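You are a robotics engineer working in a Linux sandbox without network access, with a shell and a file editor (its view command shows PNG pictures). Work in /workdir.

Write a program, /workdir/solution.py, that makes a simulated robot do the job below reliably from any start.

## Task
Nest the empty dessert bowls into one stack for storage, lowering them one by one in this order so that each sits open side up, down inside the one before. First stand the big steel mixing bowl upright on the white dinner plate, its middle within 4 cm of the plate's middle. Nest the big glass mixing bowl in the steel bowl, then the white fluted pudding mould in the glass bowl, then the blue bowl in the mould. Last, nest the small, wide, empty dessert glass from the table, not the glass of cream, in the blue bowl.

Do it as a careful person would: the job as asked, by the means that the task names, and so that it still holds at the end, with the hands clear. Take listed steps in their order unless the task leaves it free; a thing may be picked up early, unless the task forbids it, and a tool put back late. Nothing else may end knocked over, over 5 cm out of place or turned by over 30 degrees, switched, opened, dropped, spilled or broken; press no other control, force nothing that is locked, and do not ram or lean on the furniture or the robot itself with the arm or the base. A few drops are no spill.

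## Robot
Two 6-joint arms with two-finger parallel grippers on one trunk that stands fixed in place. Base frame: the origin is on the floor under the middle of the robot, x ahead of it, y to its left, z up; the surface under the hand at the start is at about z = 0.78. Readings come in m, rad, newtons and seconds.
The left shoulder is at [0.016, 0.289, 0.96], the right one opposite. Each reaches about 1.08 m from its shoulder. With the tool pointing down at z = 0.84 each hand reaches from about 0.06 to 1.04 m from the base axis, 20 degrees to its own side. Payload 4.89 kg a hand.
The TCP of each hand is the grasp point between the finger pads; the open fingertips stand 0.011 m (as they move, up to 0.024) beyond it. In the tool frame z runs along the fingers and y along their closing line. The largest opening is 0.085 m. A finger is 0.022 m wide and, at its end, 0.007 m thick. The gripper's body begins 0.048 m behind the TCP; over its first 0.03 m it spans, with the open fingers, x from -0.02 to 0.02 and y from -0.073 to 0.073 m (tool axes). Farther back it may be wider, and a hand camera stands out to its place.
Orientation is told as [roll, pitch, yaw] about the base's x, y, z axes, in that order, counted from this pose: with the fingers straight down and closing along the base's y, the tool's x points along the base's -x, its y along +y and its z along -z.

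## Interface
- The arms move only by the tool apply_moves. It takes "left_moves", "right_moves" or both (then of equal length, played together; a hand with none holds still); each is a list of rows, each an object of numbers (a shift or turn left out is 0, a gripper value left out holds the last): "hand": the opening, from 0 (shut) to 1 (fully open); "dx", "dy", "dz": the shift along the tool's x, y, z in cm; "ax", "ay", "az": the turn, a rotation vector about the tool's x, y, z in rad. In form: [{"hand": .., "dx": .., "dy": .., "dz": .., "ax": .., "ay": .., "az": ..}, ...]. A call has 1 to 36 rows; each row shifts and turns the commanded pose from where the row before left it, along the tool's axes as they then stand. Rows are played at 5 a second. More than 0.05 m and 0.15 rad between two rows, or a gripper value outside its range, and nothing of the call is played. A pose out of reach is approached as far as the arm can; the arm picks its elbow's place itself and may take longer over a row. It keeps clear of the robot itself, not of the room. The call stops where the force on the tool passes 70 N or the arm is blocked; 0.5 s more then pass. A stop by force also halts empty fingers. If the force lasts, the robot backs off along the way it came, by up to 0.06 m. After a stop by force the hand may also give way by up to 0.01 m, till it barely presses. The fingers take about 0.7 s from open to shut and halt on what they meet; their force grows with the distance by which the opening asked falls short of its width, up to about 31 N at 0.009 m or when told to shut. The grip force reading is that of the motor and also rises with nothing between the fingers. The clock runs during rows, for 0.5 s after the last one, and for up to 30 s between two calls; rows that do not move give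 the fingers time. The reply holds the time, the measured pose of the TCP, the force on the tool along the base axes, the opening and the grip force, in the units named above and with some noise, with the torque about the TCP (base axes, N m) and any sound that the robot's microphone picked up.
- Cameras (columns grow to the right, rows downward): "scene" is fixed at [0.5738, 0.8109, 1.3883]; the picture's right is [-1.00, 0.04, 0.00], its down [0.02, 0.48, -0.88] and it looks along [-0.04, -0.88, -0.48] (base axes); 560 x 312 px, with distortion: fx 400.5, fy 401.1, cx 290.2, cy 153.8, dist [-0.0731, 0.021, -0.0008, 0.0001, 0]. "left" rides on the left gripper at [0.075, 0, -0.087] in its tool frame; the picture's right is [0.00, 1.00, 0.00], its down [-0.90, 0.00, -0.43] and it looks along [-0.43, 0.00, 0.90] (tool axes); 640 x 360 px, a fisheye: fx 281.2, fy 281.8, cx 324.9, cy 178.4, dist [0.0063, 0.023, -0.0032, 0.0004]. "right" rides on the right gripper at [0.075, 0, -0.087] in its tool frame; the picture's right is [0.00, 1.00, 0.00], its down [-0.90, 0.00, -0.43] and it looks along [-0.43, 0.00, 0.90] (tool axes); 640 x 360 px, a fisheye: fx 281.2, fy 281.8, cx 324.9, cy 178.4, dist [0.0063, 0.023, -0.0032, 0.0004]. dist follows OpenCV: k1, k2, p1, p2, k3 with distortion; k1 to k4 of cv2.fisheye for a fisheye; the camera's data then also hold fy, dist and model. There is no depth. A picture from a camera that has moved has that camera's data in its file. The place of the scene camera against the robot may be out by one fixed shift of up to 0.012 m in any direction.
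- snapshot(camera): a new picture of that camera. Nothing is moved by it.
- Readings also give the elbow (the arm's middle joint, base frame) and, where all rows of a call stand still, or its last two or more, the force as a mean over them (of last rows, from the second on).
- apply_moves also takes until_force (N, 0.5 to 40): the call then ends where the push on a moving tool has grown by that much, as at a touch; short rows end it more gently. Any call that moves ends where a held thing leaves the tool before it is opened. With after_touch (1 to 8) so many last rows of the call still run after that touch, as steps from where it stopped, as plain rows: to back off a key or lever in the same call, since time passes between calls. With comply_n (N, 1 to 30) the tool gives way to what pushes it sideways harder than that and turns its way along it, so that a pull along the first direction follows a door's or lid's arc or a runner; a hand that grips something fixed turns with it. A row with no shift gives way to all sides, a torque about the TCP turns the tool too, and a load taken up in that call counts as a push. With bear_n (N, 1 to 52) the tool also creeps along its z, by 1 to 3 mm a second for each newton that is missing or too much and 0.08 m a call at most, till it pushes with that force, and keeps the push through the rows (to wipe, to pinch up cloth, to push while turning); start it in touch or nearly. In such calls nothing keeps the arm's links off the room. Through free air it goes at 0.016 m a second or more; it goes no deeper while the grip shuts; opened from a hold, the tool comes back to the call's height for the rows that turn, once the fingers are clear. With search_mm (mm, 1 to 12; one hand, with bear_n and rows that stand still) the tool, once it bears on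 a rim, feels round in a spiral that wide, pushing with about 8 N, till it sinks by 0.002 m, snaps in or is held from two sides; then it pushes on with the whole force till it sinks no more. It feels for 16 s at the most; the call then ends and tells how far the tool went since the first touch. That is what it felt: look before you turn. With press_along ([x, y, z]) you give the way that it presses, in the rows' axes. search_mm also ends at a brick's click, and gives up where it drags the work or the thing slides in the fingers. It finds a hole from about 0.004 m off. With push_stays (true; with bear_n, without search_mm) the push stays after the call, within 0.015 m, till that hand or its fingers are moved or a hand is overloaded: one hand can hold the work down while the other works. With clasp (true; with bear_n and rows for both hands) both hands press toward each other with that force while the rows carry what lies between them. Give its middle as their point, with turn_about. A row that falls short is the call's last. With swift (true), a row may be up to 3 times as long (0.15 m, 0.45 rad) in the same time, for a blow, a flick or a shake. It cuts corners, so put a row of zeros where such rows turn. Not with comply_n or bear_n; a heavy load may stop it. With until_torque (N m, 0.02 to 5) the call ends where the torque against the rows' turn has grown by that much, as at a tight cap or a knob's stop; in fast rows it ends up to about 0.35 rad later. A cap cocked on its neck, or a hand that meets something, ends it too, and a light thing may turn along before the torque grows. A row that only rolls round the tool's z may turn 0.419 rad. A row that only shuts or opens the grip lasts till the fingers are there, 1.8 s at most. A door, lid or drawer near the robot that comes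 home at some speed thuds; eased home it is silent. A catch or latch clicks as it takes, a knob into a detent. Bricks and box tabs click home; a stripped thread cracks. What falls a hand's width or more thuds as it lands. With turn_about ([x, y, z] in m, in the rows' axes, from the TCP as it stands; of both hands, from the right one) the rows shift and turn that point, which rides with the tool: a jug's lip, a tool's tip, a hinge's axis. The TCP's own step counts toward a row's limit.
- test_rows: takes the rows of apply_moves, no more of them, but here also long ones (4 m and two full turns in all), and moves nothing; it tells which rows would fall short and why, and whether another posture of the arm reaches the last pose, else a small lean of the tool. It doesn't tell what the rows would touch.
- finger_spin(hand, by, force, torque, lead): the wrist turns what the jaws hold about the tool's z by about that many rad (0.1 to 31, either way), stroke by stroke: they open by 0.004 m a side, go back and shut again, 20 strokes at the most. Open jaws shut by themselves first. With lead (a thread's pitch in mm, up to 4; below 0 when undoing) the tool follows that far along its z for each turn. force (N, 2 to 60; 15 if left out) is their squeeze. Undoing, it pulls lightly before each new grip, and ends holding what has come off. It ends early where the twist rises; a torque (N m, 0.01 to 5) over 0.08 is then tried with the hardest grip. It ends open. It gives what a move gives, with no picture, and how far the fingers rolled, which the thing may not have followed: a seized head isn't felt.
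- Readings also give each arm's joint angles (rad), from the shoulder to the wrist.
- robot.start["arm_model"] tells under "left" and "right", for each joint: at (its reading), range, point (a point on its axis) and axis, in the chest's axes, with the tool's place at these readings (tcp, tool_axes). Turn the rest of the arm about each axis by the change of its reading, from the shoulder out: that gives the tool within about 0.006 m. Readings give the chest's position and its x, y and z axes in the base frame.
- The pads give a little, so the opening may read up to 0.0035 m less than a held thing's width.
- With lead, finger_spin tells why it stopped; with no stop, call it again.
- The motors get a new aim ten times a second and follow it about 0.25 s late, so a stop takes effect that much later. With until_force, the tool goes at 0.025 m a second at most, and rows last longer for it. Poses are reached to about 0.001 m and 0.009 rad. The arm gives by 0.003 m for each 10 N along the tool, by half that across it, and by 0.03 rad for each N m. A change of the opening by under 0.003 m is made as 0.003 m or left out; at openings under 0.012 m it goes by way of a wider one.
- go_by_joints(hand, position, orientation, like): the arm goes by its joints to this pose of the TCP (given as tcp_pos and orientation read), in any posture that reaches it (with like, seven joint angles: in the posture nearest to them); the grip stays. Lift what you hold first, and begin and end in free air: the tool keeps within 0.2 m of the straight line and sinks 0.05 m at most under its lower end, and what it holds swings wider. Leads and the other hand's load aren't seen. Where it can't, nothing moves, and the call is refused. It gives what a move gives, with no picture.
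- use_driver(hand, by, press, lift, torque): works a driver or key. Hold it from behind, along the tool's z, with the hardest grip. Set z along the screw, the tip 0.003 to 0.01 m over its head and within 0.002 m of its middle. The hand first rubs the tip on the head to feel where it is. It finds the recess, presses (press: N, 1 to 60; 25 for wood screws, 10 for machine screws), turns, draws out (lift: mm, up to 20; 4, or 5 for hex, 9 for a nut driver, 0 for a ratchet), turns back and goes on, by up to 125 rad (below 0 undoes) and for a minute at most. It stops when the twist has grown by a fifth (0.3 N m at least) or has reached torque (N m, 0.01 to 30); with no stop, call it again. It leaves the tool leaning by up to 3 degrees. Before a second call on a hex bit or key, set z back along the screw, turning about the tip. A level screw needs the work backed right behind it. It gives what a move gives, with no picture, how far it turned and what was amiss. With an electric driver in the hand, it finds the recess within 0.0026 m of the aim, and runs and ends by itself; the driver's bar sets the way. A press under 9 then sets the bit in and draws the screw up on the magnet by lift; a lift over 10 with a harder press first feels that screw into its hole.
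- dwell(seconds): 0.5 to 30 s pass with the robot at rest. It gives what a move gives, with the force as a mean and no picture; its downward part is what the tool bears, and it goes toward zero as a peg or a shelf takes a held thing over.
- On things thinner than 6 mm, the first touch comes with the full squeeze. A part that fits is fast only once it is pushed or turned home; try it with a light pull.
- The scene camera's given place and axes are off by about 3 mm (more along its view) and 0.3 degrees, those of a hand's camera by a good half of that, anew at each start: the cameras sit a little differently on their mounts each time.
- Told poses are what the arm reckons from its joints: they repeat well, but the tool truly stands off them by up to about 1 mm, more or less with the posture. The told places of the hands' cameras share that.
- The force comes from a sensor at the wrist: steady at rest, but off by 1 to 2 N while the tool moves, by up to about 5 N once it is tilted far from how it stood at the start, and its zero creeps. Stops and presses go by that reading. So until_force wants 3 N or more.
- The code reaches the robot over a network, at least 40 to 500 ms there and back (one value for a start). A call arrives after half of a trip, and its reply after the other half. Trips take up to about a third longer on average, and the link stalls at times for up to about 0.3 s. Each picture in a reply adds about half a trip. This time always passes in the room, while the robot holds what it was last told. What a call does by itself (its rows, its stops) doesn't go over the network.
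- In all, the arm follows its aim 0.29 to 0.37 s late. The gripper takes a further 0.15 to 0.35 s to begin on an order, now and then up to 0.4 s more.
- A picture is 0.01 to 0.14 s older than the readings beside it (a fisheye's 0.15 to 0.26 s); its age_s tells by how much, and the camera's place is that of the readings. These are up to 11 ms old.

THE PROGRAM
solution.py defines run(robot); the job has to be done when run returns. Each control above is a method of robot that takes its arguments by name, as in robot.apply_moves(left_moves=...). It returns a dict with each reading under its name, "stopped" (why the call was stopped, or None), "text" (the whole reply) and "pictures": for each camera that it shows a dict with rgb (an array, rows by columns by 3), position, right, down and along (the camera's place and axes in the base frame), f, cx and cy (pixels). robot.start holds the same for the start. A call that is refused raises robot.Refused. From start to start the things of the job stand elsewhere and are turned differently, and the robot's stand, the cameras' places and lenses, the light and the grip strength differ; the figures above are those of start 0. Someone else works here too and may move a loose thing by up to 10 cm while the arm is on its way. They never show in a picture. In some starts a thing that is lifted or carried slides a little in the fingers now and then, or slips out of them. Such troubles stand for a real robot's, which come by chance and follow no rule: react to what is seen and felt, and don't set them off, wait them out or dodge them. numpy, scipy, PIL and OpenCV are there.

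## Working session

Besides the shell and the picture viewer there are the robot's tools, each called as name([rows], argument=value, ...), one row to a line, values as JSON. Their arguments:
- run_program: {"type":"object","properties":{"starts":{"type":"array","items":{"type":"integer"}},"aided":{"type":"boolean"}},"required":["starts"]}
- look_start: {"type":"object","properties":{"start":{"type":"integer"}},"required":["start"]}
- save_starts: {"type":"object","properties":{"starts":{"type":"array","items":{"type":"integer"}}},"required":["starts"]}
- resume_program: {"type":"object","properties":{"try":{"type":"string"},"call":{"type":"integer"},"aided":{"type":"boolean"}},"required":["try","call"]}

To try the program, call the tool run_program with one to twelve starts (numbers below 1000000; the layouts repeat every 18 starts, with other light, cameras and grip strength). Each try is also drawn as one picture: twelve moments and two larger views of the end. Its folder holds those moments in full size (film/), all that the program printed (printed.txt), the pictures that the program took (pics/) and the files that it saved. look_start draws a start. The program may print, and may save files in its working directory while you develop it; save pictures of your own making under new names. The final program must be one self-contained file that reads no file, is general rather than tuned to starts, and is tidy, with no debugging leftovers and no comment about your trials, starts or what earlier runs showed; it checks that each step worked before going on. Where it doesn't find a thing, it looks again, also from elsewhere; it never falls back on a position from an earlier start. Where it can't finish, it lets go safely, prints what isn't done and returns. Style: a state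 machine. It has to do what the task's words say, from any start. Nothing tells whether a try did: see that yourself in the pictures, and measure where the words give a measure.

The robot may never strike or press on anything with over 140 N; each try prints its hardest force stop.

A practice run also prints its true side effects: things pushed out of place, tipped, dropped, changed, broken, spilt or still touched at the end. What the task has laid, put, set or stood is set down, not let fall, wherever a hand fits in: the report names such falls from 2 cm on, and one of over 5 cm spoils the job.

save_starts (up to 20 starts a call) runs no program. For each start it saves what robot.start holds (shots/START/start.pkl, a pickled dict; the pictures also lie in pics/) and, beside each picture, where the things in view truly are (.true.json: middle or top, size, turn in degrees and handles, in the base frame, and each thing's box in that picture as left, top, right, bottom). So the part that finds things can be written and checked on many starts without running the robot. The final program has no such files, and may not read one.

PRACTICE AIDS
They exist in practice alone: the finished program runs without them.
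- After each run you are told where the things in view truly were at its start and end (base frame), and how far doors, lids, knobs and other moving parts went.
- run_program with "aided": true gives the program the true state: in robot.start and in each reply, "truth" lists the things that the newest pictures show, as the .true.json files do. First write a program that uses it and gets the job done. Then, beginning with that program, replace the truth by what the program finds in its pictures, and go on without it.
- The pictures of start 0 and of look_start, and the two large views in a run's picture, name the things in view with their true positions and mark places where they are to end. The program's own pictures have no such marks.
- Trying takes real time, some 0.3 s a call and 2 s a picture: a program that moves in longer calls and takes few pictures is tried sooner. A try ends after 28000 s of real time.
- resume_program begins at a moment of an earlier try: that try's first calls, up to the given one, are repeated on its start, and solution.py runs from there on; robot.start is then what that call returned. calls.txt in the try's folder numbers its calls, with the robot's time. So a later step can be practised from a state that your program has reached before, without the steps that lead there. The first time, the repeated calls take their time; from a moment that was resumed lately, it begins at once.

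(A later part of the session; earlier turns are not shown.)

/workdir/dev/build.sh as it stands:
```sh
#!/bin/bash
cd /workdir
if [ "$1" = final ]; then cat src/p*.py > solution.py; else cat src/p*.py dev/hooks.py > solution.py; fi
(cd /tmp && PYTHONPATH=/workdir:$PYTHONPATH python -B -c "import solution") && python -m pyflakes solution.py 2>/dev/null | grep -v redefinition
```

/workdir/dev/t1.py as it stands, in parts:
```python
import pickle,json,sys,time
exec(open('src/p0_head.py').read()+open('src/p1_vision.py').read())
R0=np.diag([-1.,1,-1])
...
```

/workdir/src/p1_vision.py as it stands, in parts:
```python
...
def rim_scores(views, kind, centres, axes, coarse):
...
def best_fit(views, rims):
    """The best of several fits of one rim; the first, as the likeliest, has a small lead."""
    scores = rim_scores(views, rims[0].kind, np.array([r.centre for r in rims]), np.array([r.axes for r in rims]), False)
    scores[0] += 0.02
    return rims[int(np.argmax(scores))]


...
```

```bash
cd /workdir && sed -n 420,800p solution.py
```

```text
        return self.shifted(-distance * self.axes[:, 2])

    def backed_to(self, z):
        """Drawn back along the fingers up to a height."""
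        return self.backed(max(0.0, (self.position[2] - z) / self.axes[2, 2]))

    def at_height(self, z):
        return self.shifted((z - self.position[2]) * UP)

    def toward(self, goal, shares):
        """Poses on the way to a goal; yaw and lean change apart, so that what is held stays level."""
        start, swing = self.angles, goal.angles - self.angles
        return [Pose.pointing_down(self.position + share * (goal.position - self.position),
                                   start[0] + share * swing[0], start[1:] + share * swing[1:]) for share in shares]

    def carry(self, rim):
        """A rim given in this pose's frame, in the room."""
        return Rim(rim.kind, self.position + self.axes @ rim.centre, self.axes @ rim.axes, rim.support, rim.seen)

    def hold(self, rim):
        """A rim given in the room, in this pose's frame."""
        return Rim(rim.kind, (rim.centre - self.position) @ self.axes, self.axes.T @ rim.axes, rim.support, rim.seen)


class Arm:
    """One arm: its readings, its reach, and moves between poses."""

    def __init__(self, robot, side):
        self.robot, self.side, self.reading = robot, side, robot.start
        model = robot.start["arm_model"][side]
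        chest = np.array(robot.start["chest position"])
        self.joints = [i for i, (low, high) in enumerate(model["range"]) if high > low]
        self.rest, self.limits, self.joint_axes = (np.array(model[k])[self.joints] for k in ("at", "range", "axis"))
        self.joint_points = np.array(model["point"])[self.joints] + chest
        self.rest_tool = Pose(np.array(model["tcp"]) + chest, np.array(model["tool_axes"]).T)
        self.aim = self.pose

    def _read(self, name):
        return np.array(self.reading[f"{self.side}_{name}"], float)

    @property
    def pose(self):
        return Pose(self._read("tcp_pos"), Rotation.from_euler("xyz", self._read("orientation")).as_matrix() @ DOWN)

    @property
    def width(self):
        return float(self._read("gripper_width"))

    @property
    def emptied(self):
        """Whether shut fingers have lost what they held."""
        return self.width < 0.0015 or "left the tool" in (self.reading["stopped"] or "")

    @property
    def upward_force(self):
        return float(self._read("contact_force")[2])

    def _forward(self, angles):
        """Tool pose, joint points and joint axes for a batch of joint angles."""
        spin, offset = np.tile(np.eye(3), (len(angles), 1, 1)), np.zeros((len(angles), 3))
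        points, axes = [], []
        for point, axis, angle in zip(self.joint_points, self.joint_axes, (angles - self.rest).T):
            points.append(spin @ point + offset)
            axes.append(spin @ axis)
            spin = spin @ turn(angle[:, None] * axis)
            offset = points[-1] - spin @ point
        return (spin @ self.rest_tool.position + offset, spin @ self.rest_tool.axes,
                np.stack(points, 1), np.stack(axes, 1))

    def reach(self, poses):
        """For each pose: the elbow's bend (0 if out of reach) and the points of the joints."""
        positions, wanted = np.array([p.position for p in poses]), np.array([p.axes for p in poses])
        angles = np.tile(self.rest, (len(poses), 1))
        for _ in range(25):
            position, tool, points, axes = self._forward(angles)
            error = np.hstack([positions - position,
                               0.3 * Rotation.from_matrix(wanted @ np.swapaxes(tool, 1, 2)).as_rotvec()])
            effect = np.concatenate([np.cross(axes, position[:, None] - points), 0.3 * axes], 2)
            step = np.linalg.solve(effect @ np.swapaxes(effect, 1, 2) + 1e-5 * np.eye(6),
                                   effect @ error[..., None])[..., 0]
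            step /= np.maximum(1.0, np.abs(step).max(1, keepdims=True) / 0.4)
            angles = np.clip(angles + step, self.limits[:, 0] + 0.1, self.limits[:, 1] - 0.1)
        return angles[:, 2] * (np.linalg.norm(error, axis=1) < 0.001), points

    def within_reach(self, pose):
        """The pose itself, or the nearest one toward the shoulder that is reached at ease."""
        inward = unit((self.joint_points[0] - pose.position) * [1, 1, 0])
        options = [pose.shifted(inward * d) for d in np.arange(0, 0.3, 0.01)]
        return options[int(np.argmax(self.reach(options)[0] > 0.4))]

    @staticmethod
    def _row(here, there):
        values = [*(there.position - here.position) @ here.axes * 100,
                  *Rotation.from_matrix(here.axes.T @ there.axes).as_rotvec()]
        return dict(zip(("dx", "dy", "dz", "ax", "ay", "az"), map(float, values)))

    def can_follow(self, waypoints):
        """Ask the robot whether the arm gets through these poses, clear of its own body."""
        rows = [self._row(here, there) for here, there in zip([self.aim, *waypoints], waypoints)]
        return "fall short" not in self.robot.test_rows(**{f"{self.side}_moves": rows})["text"]

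    def _rows(self, waypoints, speed):
        """Rows through the waypoints, eased in and out of each."""
        rows, here = [], self.aim
        for goal in waypoints:
            length = max(np.linalg.norm(goal.position - here.position) / (speed / 5),
                         np.linalg.norm(goal.angles - here.angles) / min(0.13, speed), 0.01)
            count = np.arange(int(np.ceil(length)) + (2 if length > 1 else 0))
            steps = np.minimum(np.minimum(count + 1, count[::-1] + 1), 3)
            for there in here.toward(goal, np.cumsum(steps) / steps.sum()):
                rows.append(self._row(here, there))
                here = there
        return rows

    def _play(self, rows, goal, touch=None):
        """Play rows; True if the hand got to the goal without a stop."""
        options = {"until_force": touch} if touch else {}
        for first in range(0, len(rows), 36):
            self.reading = self.robot.apply_moves(**{f"{self.side}_moves": rows[first:first + 36]}, **options)
            if self.reading["stopped"]:
                break
        pose = self.pose
        arrived = (not self.reading["stopped"] and np.linalg.norm(pose.position - goal.position) < 0.005
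                   and np.abs(pose.axes - goal.axes).max() < 0.05)
        self.aim = goal if arrived else pose
        return arrived

    def move(self, *waypoints, speed=0.22, width=None):
        rows = self._rows(waypoints, speed) + [{}, {}]
        if width is not None:
            rows[0]["hand"] = width / FULL_OPENING
        return self._play(rows, waypoints[-1])

    def feel(self, *waypoints, touch, speed=0.025):
        """Move slowly; True if the last pose was reached without meeting a push of `touch` newtons."""
        return self._play(self._rows(waypoints, speed), waypoints[-1], touch)

    def set_width(self, width):
        self._play([{"hand": width / FULL_OPENING}, {}, {}], self.aim)

    def open_toward(self, goal, width):
        """Open the fingers to `width` in step with a short move."""
        step = {name: value / 3 for name, value in self._row(self.aim, goal).items()}
        openings = np.linspace(self.width, width, 4)[1:] / FULL_OPENING
        self._play([{**step, "hand": float(min(1.0, opening))} for opening in openings] + [{}, {}], goal)

    def look(self, mount):
        picture = self.robot.snapshot(camera=self.side)["pictures"][self.side]
        pose = self.pose
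        view = View(picture, (pose.position, pose.axes, self.width))
        view.remount(mount)
        return view


# ---------------------------------------------------------------- grips and room

@dataclass(frozen=True)
class Handling:
    """How a vessel is pinched and how it is set into its host (m, degrees, N)."""
    kind: Kind
    host: Kind
    wall: float              # radius of the middle of the wall at the rim
    slope: float             # of the wall there, from the vertical
    depth: float             # of the fingertips below the rim
    thickness: float         # the opening that the pinched wall gives
    weight: float
    tilt: float              # the gripped side is raised by this much when it is set down ...
    pivot: float             # ... about the point this high on its axis
    seat: float              # height of its foot over the host's foot once nested
    slack: float             # tilted, it may touch down this much higher

    @property
    def touch(self):
        """The push that tells it has been set down."""
        return 3.0 + 0.25 * self.weight

    @property
    def carry_tilt(self):
        """A heavy vessel travels gripped side up: held level, it would pry the jaws open."""
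        return self.tilt if self.weight > 5 else 0.0


ORDER = (Handling(STEEL, PLATE, 0.126, 13, 0.042, 0.0158, 3.3, 0, 0.00, 0.006, 0.012),
         Handling(GLASS, STEEL, 0.1135, 20, 0.045, 0.0065, 8.5, 22, 0.11, 0.015, 0.012),
         Handling(MOULD, GLASS, 0.085, 13, 0.035, 0.0120, 8.8, 14, 0.03, 0.009, 0.020),
         Handling(BLUE, MOULD, 0.065, 21, 0.018, 0.0043, 1.3, 14, 0.06, 0.006, 0.011),
         Handling(DESSERT, BLUE, 0.043, 11, 0.021, 0.0050, 1.6, 5, 0.00, 0.004, 0.012))

GRIP_OPENING = 0.024         # play around the wall before the pinch
TRAVEL_Z = 1.03              # the empty hand passes over everything on the counter
TRIAL_LIFT = 0.025           # the grip is checked at this height before the vessel travels
CARRY_ROOM = 0.03
MAX_YAW = 2.0
SILL_Z = (0.885, 0.93)       # the window sill juts out as far as the counter's right edge ...
SILL_DEPTH = 0.055           # ... from a wall this far beyond it
CAMERA_BOX = ((0.035, 0.095), (-0.02, 0.02), (-0.12, -0.075))


def grip_pose(handling, rim, bearing, side, extra_lean=0.0):
    """The pinch of the wall at a bearing; side tells whether the tool's y points out (1) or in (-1)."""
    axis = rim.axes[:, 2]
    out = level_direction(bearing)
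    out = unit(out - axis * (out @ axis))
    lean = np.radians(handling.slope + extra_lean)
    z = -np.cos(lean) * axis - np.sin(lean) * out
    y = side * (np.cos(lean) * out - np.sin(lean) * axis)
    edge = rim.centre + handling.wall * out + 0.001 * axis
    return Pose(edge + (handling.depth - PAD_REACH) * z, np.column_stack([np.cross(y, z), y, z]))


def gripper_points(width):
    return np.vstack([box_points(box, 3) for box in gripper_boxes(width) + [CAMERA_BOX]])


def outer_radius(kind, height):
    swell = np.clip(height / kind.height, 0, 1) ** 0.55
    return np.maximum(kind.foot, kind.foot + (kind.radius + 0.002 - kind.foot) * swell)


def shell_points(rim):
    """Points on the outside of a vessel."""
    heights = np.linspace(0, rim.kind.height, 5)
    rings = outer_radius(rim.kind, heights)[:, None, None] * level_direction(np.arange(24) * np.pi / 12)
    return rim.base + (rings + heights[:, None, None] * UP).reshape(-1, 3) @ rim.axes.T


@dataclass
class Room:
    """What the hand must keep clear of: standing things, the window side and the back wall."""
    rims: list
    right_edge: float        # y of the counter's right end
    back_edge: float         # x of its far end

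    def clearance(self, points):
        """Least distance (below zero: overlap) of each set of points from all of it."""
        x, y, z = np.moveaxis(points, -1, 0)
        sill = np.maximum(y - self.right_edge, np.maximum(SILL_Z[0] - z, z - SILL_Z[1]))
        free = np.minimum(sill, np.minimum(y - self.right_edge + SILL_DEPTH, self.back_edge - x))
        for rim in self.rims:
            height = (points - rim.base) @ rim.axes[:, 2]
            off_axis = np.linalg.norm(points - rim.base - height[..., None] * rim.axes[:, 2], axis=-1)
            free = np.minimum(free, np.maximum(off_axis - outer_radius(rim.kind, height), height - rim.kind.height))
        return free.min(-1)


def placed(poses, points):
    """Tool-frame points at each of the poses."""
    return np.array([pose.position + points @ pose.axes.T for pose in poses])


def posture_cost(arm, poses, room):
    """Grows as the arm gets stretched, folded, twisted or near the wall; infinite out of reach."""
    bend, joints = arm.reach(poses)
    yaw = np.abs([pose.angles[0] for pose in poses])
    near_wall = np.maximum(0, room.right_edge - SILL_DEPTH + 0.09 - joints[:, 2:, 1].min(1))
    cost = 4 * np.maximum(0, 0.6 - bend) + 4 * np.maximum(0, bend - 2.2) + 0.1 * yaw ** 2 + 100 * near_wall
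    return np.where((bend > 0) & (yaw < MAX_YAW), cost, np.inf)


def roomy_bearings(rim):
    """Directions from a rim's centre in which a finger fits well: on a fluted wall, the crests."""
    count = rim.kind.flutes or 36
    return np.arctan2(rim.axes[1, 0], rim.axes[0, 0]) + np.arange(count) * 2 * np.pi / count


def cheapest(cost, count=10):
    return [index for index in np.argsort(cost)[:count] if np.isfinite(cost[index])]


def plan_grip(arm, handling, rim, room, shunned):
    """The bearing, side and extra lean of the best pinch of a rim, or None."""
    leans = (0.0, 6.0, 12.0) if handling.weight < 2 else (0.0,)
    options = [(bearing, side, lean) for bearing in roomy_bearings(rim) for side in (1, -1) for lean in leans]
    grips = [grip_pose(handling, rim, *option) for option in options]
    above = [grip.backed_to(TRAVEL_Z) for grip in grips]
    lifted = [standing_pose(grip.hold(rim), rim.base + TRIAL_LIFT * UP, bearing, handling.carry_tilt)
              for grip, (bearing, _, _) in zip(grips, options)]
    hand = gripper_points(handling.thickness + GRIP_OPENING)
    free = np.min([room.clearance(placed([grip.backed(d) for grip in grips], hand)) for d in (0.0, 0.03, 0.06)], axis=0)
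    bearings, _, leans = np.array(options).T
    toward_shoulder = unit((arm.joint_points[0] - rim.centre) * [1, 1, 0])
    cost = (np.max([posture_cost(arm, poses, room) for poses in (above, grips, lifted)], axis=0)
            + 40 * np.maximum(0, 0.035 - free) + 400 * np.maximum(0, 0.012 - free) + 0.06 * leans
            - 0.25 * level_direction(bearings) @ toward_shoulder
            + 4 * level_direction(bearings) @ rim.axes[:, 2])        # a leaning vessel: by its high side
    for bearing in shunned:
        cost += 0.5 * (np.cos(bearings - bearing) > 0.95)
    cost[free < -0.005] = np.inf
    for index in cheapest(cost):
        if arm.can_follow([above[index], grips[index], lifted[index]]):
            return options[index]
    return None


def plan_aside(arm, start, held, room):
    """The level shift that frees a pinched vessel of anything that overhangs or crowds its way up."""
    room = replace(room, rims=[rim for rim in room.rims if gap(rim.centre, start.carry(held).centre) > rim.kind.radius])
    points = np.vstack([shell_points(held), gripper_points(arm.width)])
    asides = [np.zeros(3)] + [distance * level_direction(bearing) for distance in (0.025, 0.05, 0.075, 0.1)
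                              for bearing in np.arange(12) * np.pi / 6]
    cost = posture_cost(arm, [start.shifted(aside + 0.1 * UP) for aside in asides], room)
    for index, aside in enumerate(asides):
        way = [start.shifted(share * aside + TRIAL_LIFT * UP) for share in (0.5, 1.0)]
        way += [start.shifted(aside + rise * UP) for rise in np.linspace(0, 0.16, 9)]
        tight = np.maximum(0, 0.012 - room.clearance(placed(way, points)))
        cost[index] += 300 * tight.max() + 100 * tight.mean() + 20 * np.linalg.norm(aside)
    return asides[int(np.argmin(cost))]


def holding_pose(held, base, bearing, tilt=0.0, pivot=0.0):
    """The tool's pose that holds a vessel over `base` with its gripped side at `bearing`, raised by `tilt`."""
    axis, out = held.axes[:, 2], unit(rim_at_fingers(held) - held.centre)
    in_hand = np.column_stack([out, np.cross(axis, out), axis])
    axes = turn(bearing * UP) @ turn([0.0, -np.radians(tilt), 0.0]) @ in_hand.T
    return Pose(base + pivot * UP - axes @ (held.base + pivot * axis), axes)


def standing_pose(held, base, bearing, tilt):
    """The tool's pose that rocks a vessel by `tilt` on the spot, the edge of its foot at the height of `base`."""
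    angle, pivot = np.radians(tilt), 0.8 * held.kind.height
    rise = held.kind.foot * np.sin(angle) - pivot * (1 - np.cos(angle))
    return holding_pose(held, base + rise * UP, bearing, tilt, pivot)


def rim_at_fingers(held):
    """The point of a held rim that lies between the fingers, in the tool's frame."""
    return nearest_on_rim(held.kind, held.centre, held.axes, np.zeros(3))


def gripped_bearing(pose, held):
    out = -pose.axes @ held.centre
    return float(np.arctan2(out[1], out[0]))


def plan_carry(arm, handling, held, host, base, room):
    """The bearing to set a held vessel down at `base` with, and the lowest clear way there; or None."""
    start = arm.aim
    bearings = roomy_bearings(host)
    goals = [holding_pose(held, base, bearing, handling.tilt, handling.pivot) for bearing in bearings]
    cost = posture_cost(arm, goals, room) + 0.2 * np.abs([goal.angles[0] - start.angles[0] for goal in goals])
    points = np.vstack([shell_points(held), gripper_points(arm.width)])
    for index in cheapest(cost):
        goal = goals[index]
        level = holding_pose(held, base, bearings[index], min(handling.tilt, start.carry(held).tilt), handling.pivot)
        for height in np.arange(max(start.position[2], goal.position[2] + 0.04), 1.2, 0.01):
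            first, last = arm.within_reach(start.at_height(height)), level.at_height(height)
            if room.clearance(placed(first.toward(last, np.linspace(0.1, 1, 19)), points)).min() > CARRY_ROOM:
                break
        if arm.can_follow([first, *first.toward(last, (0.5, 1.0)), goal]):
            return bearings[index], (first, last)
    return None


def viewpoint(target, yaw, height, sideways=0.0):
    """The upright tool pose from which the hand camera, `height` above a target, has it in clear view."""
    offset = (0.075 - 0.3 * height) * level_direction(yaw) + sideways * level_direction(yaw + np.pi / 2)
    return Pose.pointing_down(target + offset + (height - 0.087) * UP, yaw)


# ---------------------------------------------------------------- the state machine

PARKING = (0.36, 0.42, 1.18)             # of the left hand, which has no part in the job
SURVEY_SPOTS = (((0.62, -0.28, 1.18), 1.3), ((0.50, -0.12, 1.18), 0.0),
                ((0.63, -0.08, 1.18), -1.3), ((0.80, -0.25, 1.10), 0.0))
SEARCH_SPOTS = (((0.88, -0.12, 1.08), 0.0), ((0.62, 0.10, 1.15), 0.5), ((0.45, 0.08, 1.15), 0.9),
                ((0.42, -0.15, 1.15), 0.0), ((0.48, -0.40, 1.15), -0.3), ((0.78, -0.40, 1.12), -0.3))
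MOST_VISITS = 8                          # to one state, for one vessel
LEVEL_TILTS = (7.0, 9.0, 12.0)           # degrees that call for a first, second and third press
PASSABLE_TILT = 20.0
HIGH_Z = 1.12                            # a held vessel passes over everything on the counter
NUDGES = (0.0, -0.004, 0.004, -0.002)     # toward the gripped side, for each try at seating a vessel
PLATE_OFFSET = 0.025                     # of the steel bowl's middle; the task allows 0.04


class State(Enum):
    SURVEY = auto()
    FIND = auto()
    APPROACH = auto()
    PINCH = auto()
    LIFT = auto()
    PUT_BACK = auto()
```

```bash
cd /workdir && sed -n '800,$p' solution.py; awk 'length>120 {print NR": "length}' solution.py
```

```text
    PUT_BACK = auto()
    CARRY = auto()
    SEEK_STACK = auto()
    ALIGN = auto()
    LOWER = auto()
    RELEASE = auto()
    INSPECT = auto()
    LEVEL = auto()
    RECOVER = auto()
    GIVE_UP = auto()
    DONE = auto()


class Job:
    """Each state is a method of the same name that returns the next state."""

    def __init__(self, robot):
        self.robot = robot
        self.arm = Arm(robot, "right")
        self.mount = np.zeros(6)
        self.places = {}             # kind -> its rim as last seen
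        self.counter = None          # its right and its far edge
        self.nested = 0              # how many vessels of ORDER are in the stack
        self.visits = Counter()
        self.shunned = []            # bearings at which a pinch of this vessel failed
        self.grip = None             # bearing, side and extra lean of the planned pinch
        self.held = None             # the held vessel's rim in the tool's frame
        self.first_hold = None       # the same right after the pinch
        self.hold_seen = False       # whether the last picture showed that rim
        self.unloaded = 0.0          # the wrist's upward force before the pinch
        self.home = None             # a free spot for it on the table
        self.bearing = None          # of its gripped side over the stack
        self.stack_lost = False
        self.trouble = ""

    def run(self):
        state = State.SURVEY
        while state is not State.DONE:
            self.visits[state] += 1
            if self.visits[state] > MOST_VISITS:
                state = self.fail(f"the step {state.name} did not succeed in {MOST_VISITS} tries")
            try:
                state = getattr(self, state.name.lower())()
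            except self.robot.Refused as refusal:
                state = State.DONE if state is State.GIVE_UP else self.fail(f"a call was refused: {refusal}")
        if self.nested < len(ORDER):
            left = ", ".join(handling.kind.name for handling in ORDER[self.nested:])
            print(f"Not done: {self.trouble}. Not in the stack: {left}.")
        else:
            print("Done: all five vessels are nested on the plate.")

    def fail(self, trouble):
        self.trouble = trouble
        return State.GIVE_UP

    # ---- what is known

    @property
    def handling(self):
        return ORDER[self.nested]

    @property
    def stack(self):
        return [PLATE] + [handling.kind for handling in ORDER[:self.nested]]

    @property
    def outermost(self):
        """The rim by which the stack is followed: the plate's, then the steel bowl's."""
        return self.places[STEEL if self.nested else PLATE]

    @property
    def room(self):
        return Room([rim for kind, rim in self.places.items() if kind != self.handling.kind], *self.counter)

    @property
    def seat(self):
        """Where the foot of the vessel in turn comes to rest."""
        height = TABLE_Z + sum(handling.seat for handling in ORDER[:self.nested + 1])
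        return np.array([*self.outermost.middle[:2], height])

    # ---- looking

    def look(self):
        return self.arm.look(self.mount)

    def look_from(self, pose, width=None):
        self.travel(self.arm.within_reach(pose), width)
        return self.look()

    def travel(self, goal, width=None):
        """Take the empty hand to a pose by way of the free space over the things."""
        here = self.arm.aim
        if here.position[2] < TRAVEL_Z - 0.005:
            self.arm.move(self.arm.within_reach(here.backed_to(TRAVEL_Z)))
        over = goal.backed_to(TRAVEL_Z)
        return self.arm.move(*([goal] if goal.position[2] >= TRAVEL_Z else [over, goal]), width=width)

    def note(self, views, kind, **region):
        """Seek a thing on the table in these views and note its place; True if it was found."""
        taken = [rim for other, rim in self.places.items() if other != kind]
        rim = find_upright(views, kind, taken, **region)
        if rim:
            self.places[kind] = rim
        return rim is not None

    def locate(self, kind):
        """Look for a thing from above its last place, then from all over the counter."""
        if kind in self.places:
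            last = np.array([*self.places[kind].middle[:2], TABLE_Z + kind.height])
            yaw = float(np.arctan2(*(last - self.arm.joint_points[0])[1::-1]))
            view = self.look_from(viewpoint(last, yaw, 0.3), FULL_OPENING)
            if self.note([view], kind, around=last, span=0.15):
                self.watch_neighbours(view, kind)
                return True
            del self.places[kind]
        for spot in SEARCH_SPOTS:
            if self.note([self.look_from(Pose.pointing_down(*spot), FULL_OPENING)], kind):
                return self.locate(kind)
        return False

    def watch_neighbours(self, view, target):
        """Follow any other loose thing in this view that is no longer where it was."""
        for kind, rim in list(self.places.items()):
            if kind != target and kind not in self.stack:
                again = fit_rim([view], rim, (0.004, 0.004, 0.0))
                if again.seen > 0.6 and not again.sure():
                    self.note([view], kind, around=rim.centre, span=0.12)

    def move_stack(self, rim):
        """Note a new place of the stack's outermost rim; what lies in it goes along."""
        shift = (rim.centre - self.places[rim.kind].centre) * [1, 1, 0]
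        for kind in self.stack[self.stack.index(rim.kind):]:
            self.places[kind] = replace(self.places[kind], centre=self.places[kind].centre + shift)

    def follow_stack(self, views):
        """Refit the stack's outermost rim; False unless it is seen at its last place, or seen nearly whole."""
        last = self.outermost
        rim = best_fit(views, [fit_rim(views, last, (spread, spread, 0.0)) for spread in (0.004, 0.015)])
        found = rim.sure(0.12) and (gap(rim.centre, last.centre) < 0.008 or rim.seen > 0.7)
        if found:
            self.move_stack(rim)
        return found

    def check_stack(self, view):
        """Whether the vessel may go down: the stack is in its place, or has been sought and found there."""
        self.stack_lost = not self.follow_stack([view]) and self.visits[State.SEEK_STACK] < 2
        return not self.stack_lost

    def check_hold(self):
        """Measure how the vessel hangs. Gives the view past it, or None if the fingers are empty."""
        if self.arm.emptied:
            return None
        view, pose = self.look(), self.arm.pose
        rim = fit_held(view, pose, self.held)
        self.hold_seen = rim.sure(0.2)
        if self.hold_seen:
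            self.held = pose.hold(rim)
        return view if rim.kind.colour == "clear" else view.without(shell_points(pose.carry(self.held)))

    def hold_is_firm(self):
        """The wall is still deep between the pads and the vessel has not swung; less will do after two regrips."""
        most_swing, least_depth = (12, 0.7) if self.visits[State.PUT_BACK] < 2 else (25, 0.5)
        swing = np.degrees(np.arccos(np.clip(self.first_hold.axes[:, 2] @ self.held.axes[:, 2], -1, 1)))
        depth = (PAD_REACH - rim_at_fingers(self.held)[2]) / self.handling.depth
        return self.hold_seen and swing < most_swing and depth > least_depth

    def seated_pose(self):
        nudge = NUDGES[min(self.visits[State.LOWER], len(NUDGES)) - 1] * level_direction(self.bearing)
        return holding_pose(self.held, self.seat + nudge, self.bearing, self.handling.tilt, self.handling.pivot)

    def home_pose(self, tilt):
        """Stands the held vessel on its free spot, rocked by `tilt`, or by more if the hand would lean too far."""
        poses = [standing_pose(self.held, self.home, self.grip[0], tilt + more) for more in range(0, 45, 5)]
        return next((pose for pose in poses if pose.axes[2, 2] < -np.cos(np.radians(35))), poses[-1])

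    def let_go(self):
        """Loosen the pinch, open further by moving the inner finger alone, and draw the fingers out."""
        arm = self.arm
        inward = np.sign(self.held.centre[1]) * arm.aim.axes[:, 1]
        self.places[self.handling.kind], self.held = arm.pose.carry(self.held), None
        arm.set_width(max(0.0125, arm.width + 0.006))
        arm.open_toward(arm.aim.shifted(0.006 * inward), arm.width + 0.012)
        arm.move(arm.aim.backed(self.handling.depth + 0.012), speed=0.05)

    # ---- states

    def survey(self):
        Arm(self.robot, "left").move(Pose.pointing_down(PARKING))
        views = [self.look_from(Pose.pointing_down(*spot), FULL_OPENING) for spot in SURVEY_SPOTS]
        for kind in KINDS:
            self.note(views, kind)
        self.mount = calibrate(views, [rim for kind, rim in self.places.items() if kind != BLENDER])
        for view in views:
            view.remount(self.mount)
        self.places = {kind: fit_rim(views, rim, (0.003, 0.003, 0.0)) for kind, rim in self.places.items()}
        self.counter = (-0.4 - counter_end(views, ((0.45, -0.4, TABLE_Z), (0.95, -0.4, TABLE_Z)), (0, -1, 0)),
                        0.9 + counter_end(views, ((0.9, -0.45, TABLE_Z), (0.9, -0.05, TABLE_Z)), (1, 0, 0)))
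        for kind in KINDS:
            if kind not in self.places and not self.locate(kind) and kind == PLATE:
                return self.fail("the plate was not found")
        return State.FIND

    def find(self):
        kind = self.handling.kind
        if not self.locate(kind):
            return self.fail(f"the {kind.name} was not found standing on the counter")
        return State.APPROACH

    def approach(self):
        handling = self.handling
        self.grip = plan_grip(self.arm, handling, self.places[handling.kind], self.room, self.shunned)
        if self.grip is None:
            return self.fail(f"the hand cannot get at the {handling.kind.name}")
        above = grip_pose(handling, self.places[handling.kind], *self.grip).backed(handling.depth + 0.02)
        if not self.travel(above, handling.thickness + GRIP_OPENING):
            self.shunned.append(self.grip[0])
            return State.FIND
        rim = fit_rim([self.look()], self.places[handling.kind], (0.003, 0.003, 0.0))
        if not rim.sure():
            return State.FIND
        self.places[handling.kind] = rim
        return State.PINCH

    def pinch(self):
        arm, handling = self.arm, self.handling
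        goal = grip_pose(handling, self.places[handling.kind], *self.grip)
        above = goal.backed(handling.depth + 0.01)
        arm.move(above, speed=0.05)
        if arm.feel(goal, touch=4.0):
            self.unloaded = arm.upward_force
            arm.set_width(0.0)
            if abs(arm.width - handling.thickness) < 0.6 * handling.thickness:
                self.first_hold = self.held = arm.pose.hold(self.places[handling.kind])
                return State.LIFT
            arm.set_width(handling.thickness + GRIP_OPENING)
        self.shunned.append(self.grip[0])
        arm.move(above, speed=0.05)
        return State.FIND

    def lift(self):
        arm, handling = self.arm, self.handling
        base, bearing = self.places[handling.kind].base, gripped_bearing(arm.pose, self.held)
        rocked = [standing_pose(self.held, base, bearing, share * handling.carry_tilt) for share in (0.5, 1.0)]
        aside = plan_aside(arm, rocked[-1], self.held, self.room)
        self.home = base + aside
        raised = rocked[-1].shifted(TRIAL_LIFT * UP)
        arrived = arm.move(*rocked, raised, raised.shifted(aside), speed=0.07)
        if self.check_hold() is None:
            return State.RECOVER
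        borne = self.unloaded - arm.upward_force
        if arrived and self.hold_is_firm() and borne > 0.75 * handling.weight - 1.5:
            return State.CARRY
        return State.PUT_BACK

    def put_back(self):
        """Set the vessel down on its free spot and rock it upright there."""
        arm, handling = self.arm, self.handling
        goal = self.home_pose(handling.carry_tilt)
        if gap(arm.aim.position, goal.position) > 0.08:
            arm.move(arm.aim.at_height(HIGH_Z), arm.within_reach(goal.at_height(HIGH_Z)), speed=0.15)
        if not arm.emptied:
            arm.move(goal.at_height(np.clip(arm.aim.position[2], goal.position[2] + 0.015, goal.position[2] + 0.05)),
                     speed=0.12)
        if not arm.emptied:
            arm.feel(goal.shifted(-0.015 * UP), touch=handling.touch)
        if self.check_hold() is None:
            return State.RECOVER
        if handling.carry_tilt:
            arm.feel(self.home_pose(handling.carry_tilt / 2), self.home_pose(0.0), touch=handling.touch + 3)
        self.let_go()
        return State.SEEK_STACK if self.stack_lost else State.FIND

    def carry(self):
        plan = plan_carry(self.arm, self.handling, self.held, self.places[self.handling.host], self.seat, self.room)
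        if plan is None:
            self.shunned.append(self.grip[0])
            return State.PUT_BACK
        self.bearing, (raised, over_stack) = plan
        arrived = self.arm.move(raised, speed=0.15)
        if self.check_hold() is None:
            return State.RECOVER
        if gap(self.arm.pose.carry(self.held).base, self.home) < 0.1 and not (arrived and self.hold_is_firm()):
            return State.PUT_BACK
        self.arm.move(over_stack, speed=0.18)
        return State.ALIGN

    def seek_stack(self):
        """Find out, with the empty hand, where the stack has gone."""
        last, self.stack_lost = self.outermost, False
        for sideways in (0.0, 0.15, -0.15):
            view = self.look_from(viewpoint(last.centre, 0.0, 0.33, sideways), FULL_OPENING)
            rim = find_upright([view], last.kind, [], last.centre, 0.15, floor=last.base[2], empty=False)
            if rim:
                self.move_stack(rim)
                return State.FIND
        return self.fail(f"the {last.kind.name} was not found again")

    def align(self):
        """Bring the vessel down to a little over its seat, gripped side raised."""
        view = self.check_hold()
        if view is None:
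            return State.RECOVER
        if not self.check_stack(view):
            return State.PUT_BACK
        self.arm.move(self.seated_pose().shifted(0.04 * UP), speed=0.1)
        return State.LOWER

    def lower(self):
        arm = self.arm
        view = self.check_hold()
        if view is None:
            return State.RECOVER
        if not self.check_stack(view):
            return State.PUT_BACK
        goal = self.seated_pose()
        arm.move(goal.at_height(max(arm.aim.position[2], goal.position[2] + 0.02)), speed=0.05)
        if not arm.emptied:
            arm.feel(goal.shifted(-0.02 * UP), touch=self.handling.touch)
        if arm.emptied:
            return State.RECOVER
        slack = self.handling.slack + (0.013 if self.visits[State.LOWER] >= len(NUDGES) else 0.0)
        if arm.pose.position[2] < goal.position[2] + slack:
            return State.RELEASE
        arm.move(arm.aim.shifted(0.025 * UP), speed=0.06)
        return State.LOWER

    def release(self):
        self.let_go()
        return State.INSPECT

    def inspect(self):
        """Measure from two sides how the vessel sits in the stack."""
        handling, kind = self.handling, self.handling.kind
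        top = np.array([*self.seat[:2], TABLE_Z + STEEL.height])
        views = [self.look_from(viewpoint(top, 0.0, 0.25, sideways), FULL_OPENING) for sideways in (0.17, -0.17)]
        if self.nested:
            self.follow_stack(views)
        last, seat = self.places[kind], self.seat
        level = Rim(kind, seat + kind.height * UP, turn(np.arctan2(last.axes[1, 0], last.axes[0, 0]) * UP))
        rim = best_fit(views, [fit_rim(views, start, (0.005, 0.005, 0.002), (0.08, 0.08, 0.0), 0.08,
                                       seat + handling.pivot * UP) for start in (last, level)])
        if not rim.sure():
            return State.FIND
        self.places[kind] = rim
        if kind == STEEL:
            self.follow_stack([view.without(shell_points(rim)) for view in views])
            if gap(rim.middle, self.seat) > PLATE_OFFSET:
                return State.APPROACH
        presses = self.visits[State.LEVEL]
        if presses < len(LEVEL_TILTS) and rim.tilt > LEVEL_TILTS[presses]:
            return State.LEVEL
        if rim.tilt > PASSABLE_TILT or rim.base[2] > seat[2] + 0.025:
            return self.fail(f"the {kind.name} does not sit down in the {handling.host.name}")
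        self.nested += 1
        self.visits.clear()
        self.shunned.clear()
        return State.FIND if self.nested < len(ORDER) else State.DONE

    def level(self):
        """Press the high side of a leaning vessel's rim down with shut fingers."""
        arm, handling = self.arm, self.handling
        rim = self.places[handling.kind]
        out = -unit(rim.axes[:, 2] * [1, 1, 0])
        high = rim.centre + handling.wall * unit(out - rim.axes[:, 2] * (out @ rim.axes[:, 2]))
        level = self.seat + (rim.kind.height + 0.003) * UP + (handling.wall - 0.0045) * out
        yaw = np.arctan(-out[0] / (out[1] + 1e-9))
        start, end = (Pose.pointing_down(tip + PAD_REACH * UP, yaw) for tip in (high, level))
        self.travel(start.shifted(0.012 * UP), 0.0)
        arm.feel(end, touch=15.0, speed=0.012)
        arm.move(arm.aim.shifted(0.02 * UP), speed=0.05)
        return State.INSPECT

    def recover(self):
        """The vessel has left the fingers: draw back and find out where it went."""
        rim = self.places[self.handling.kind] = self.arm.pose.carry(self.held)
        self.held = None
        self.arm.move(self.arm.aim.backed(0.03), speed=0.05, width=self.handling.thickness + GRIP_OPENING)
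        return State.INSPECT if gap(rim.middle, self.seat) < STEEL.radius else State.FIND

    def give_up(self):
        if self.held is not None:
            self.put_back()
        self.travel(self.arm.within_reach(self.arm.aim.backed_to(HIGH_Z)))
        return State.DONE


def run(robot):
    Job(robot).run()
283: 121
```

```bash
cd /workdir && python - <<'E'
import re
p='src/p1_vision.py'
s=open(p).read()
old='''    scores = rim_scores(views, rims[0].kind, np.array([r.centre for r in rims]), np.array([r.axes for r in rims]), False)
'''
new='''    centres, axes = np.array([rim.centre for rim in rims]), np.array([rim.axes for rim in rims])
    scores = rim_scores(views, rims[0].kind, centres, axes, coarse=False)
'''
assert old in s
open(p,'w').write(s.replace(old,new))
E
dev/build.sh final; awk 'length>120' solution.py | wc -l; wc solution.py; grep -n "open(\|pickle\|truth\|json" solution.py; md5sum solution.py; cp solution.py dev/final_v1.py
```

```text
0
 1188  6652 56605 solution.py
79f8f7a0740d57c28fec44643a7b8264  solution.py
```

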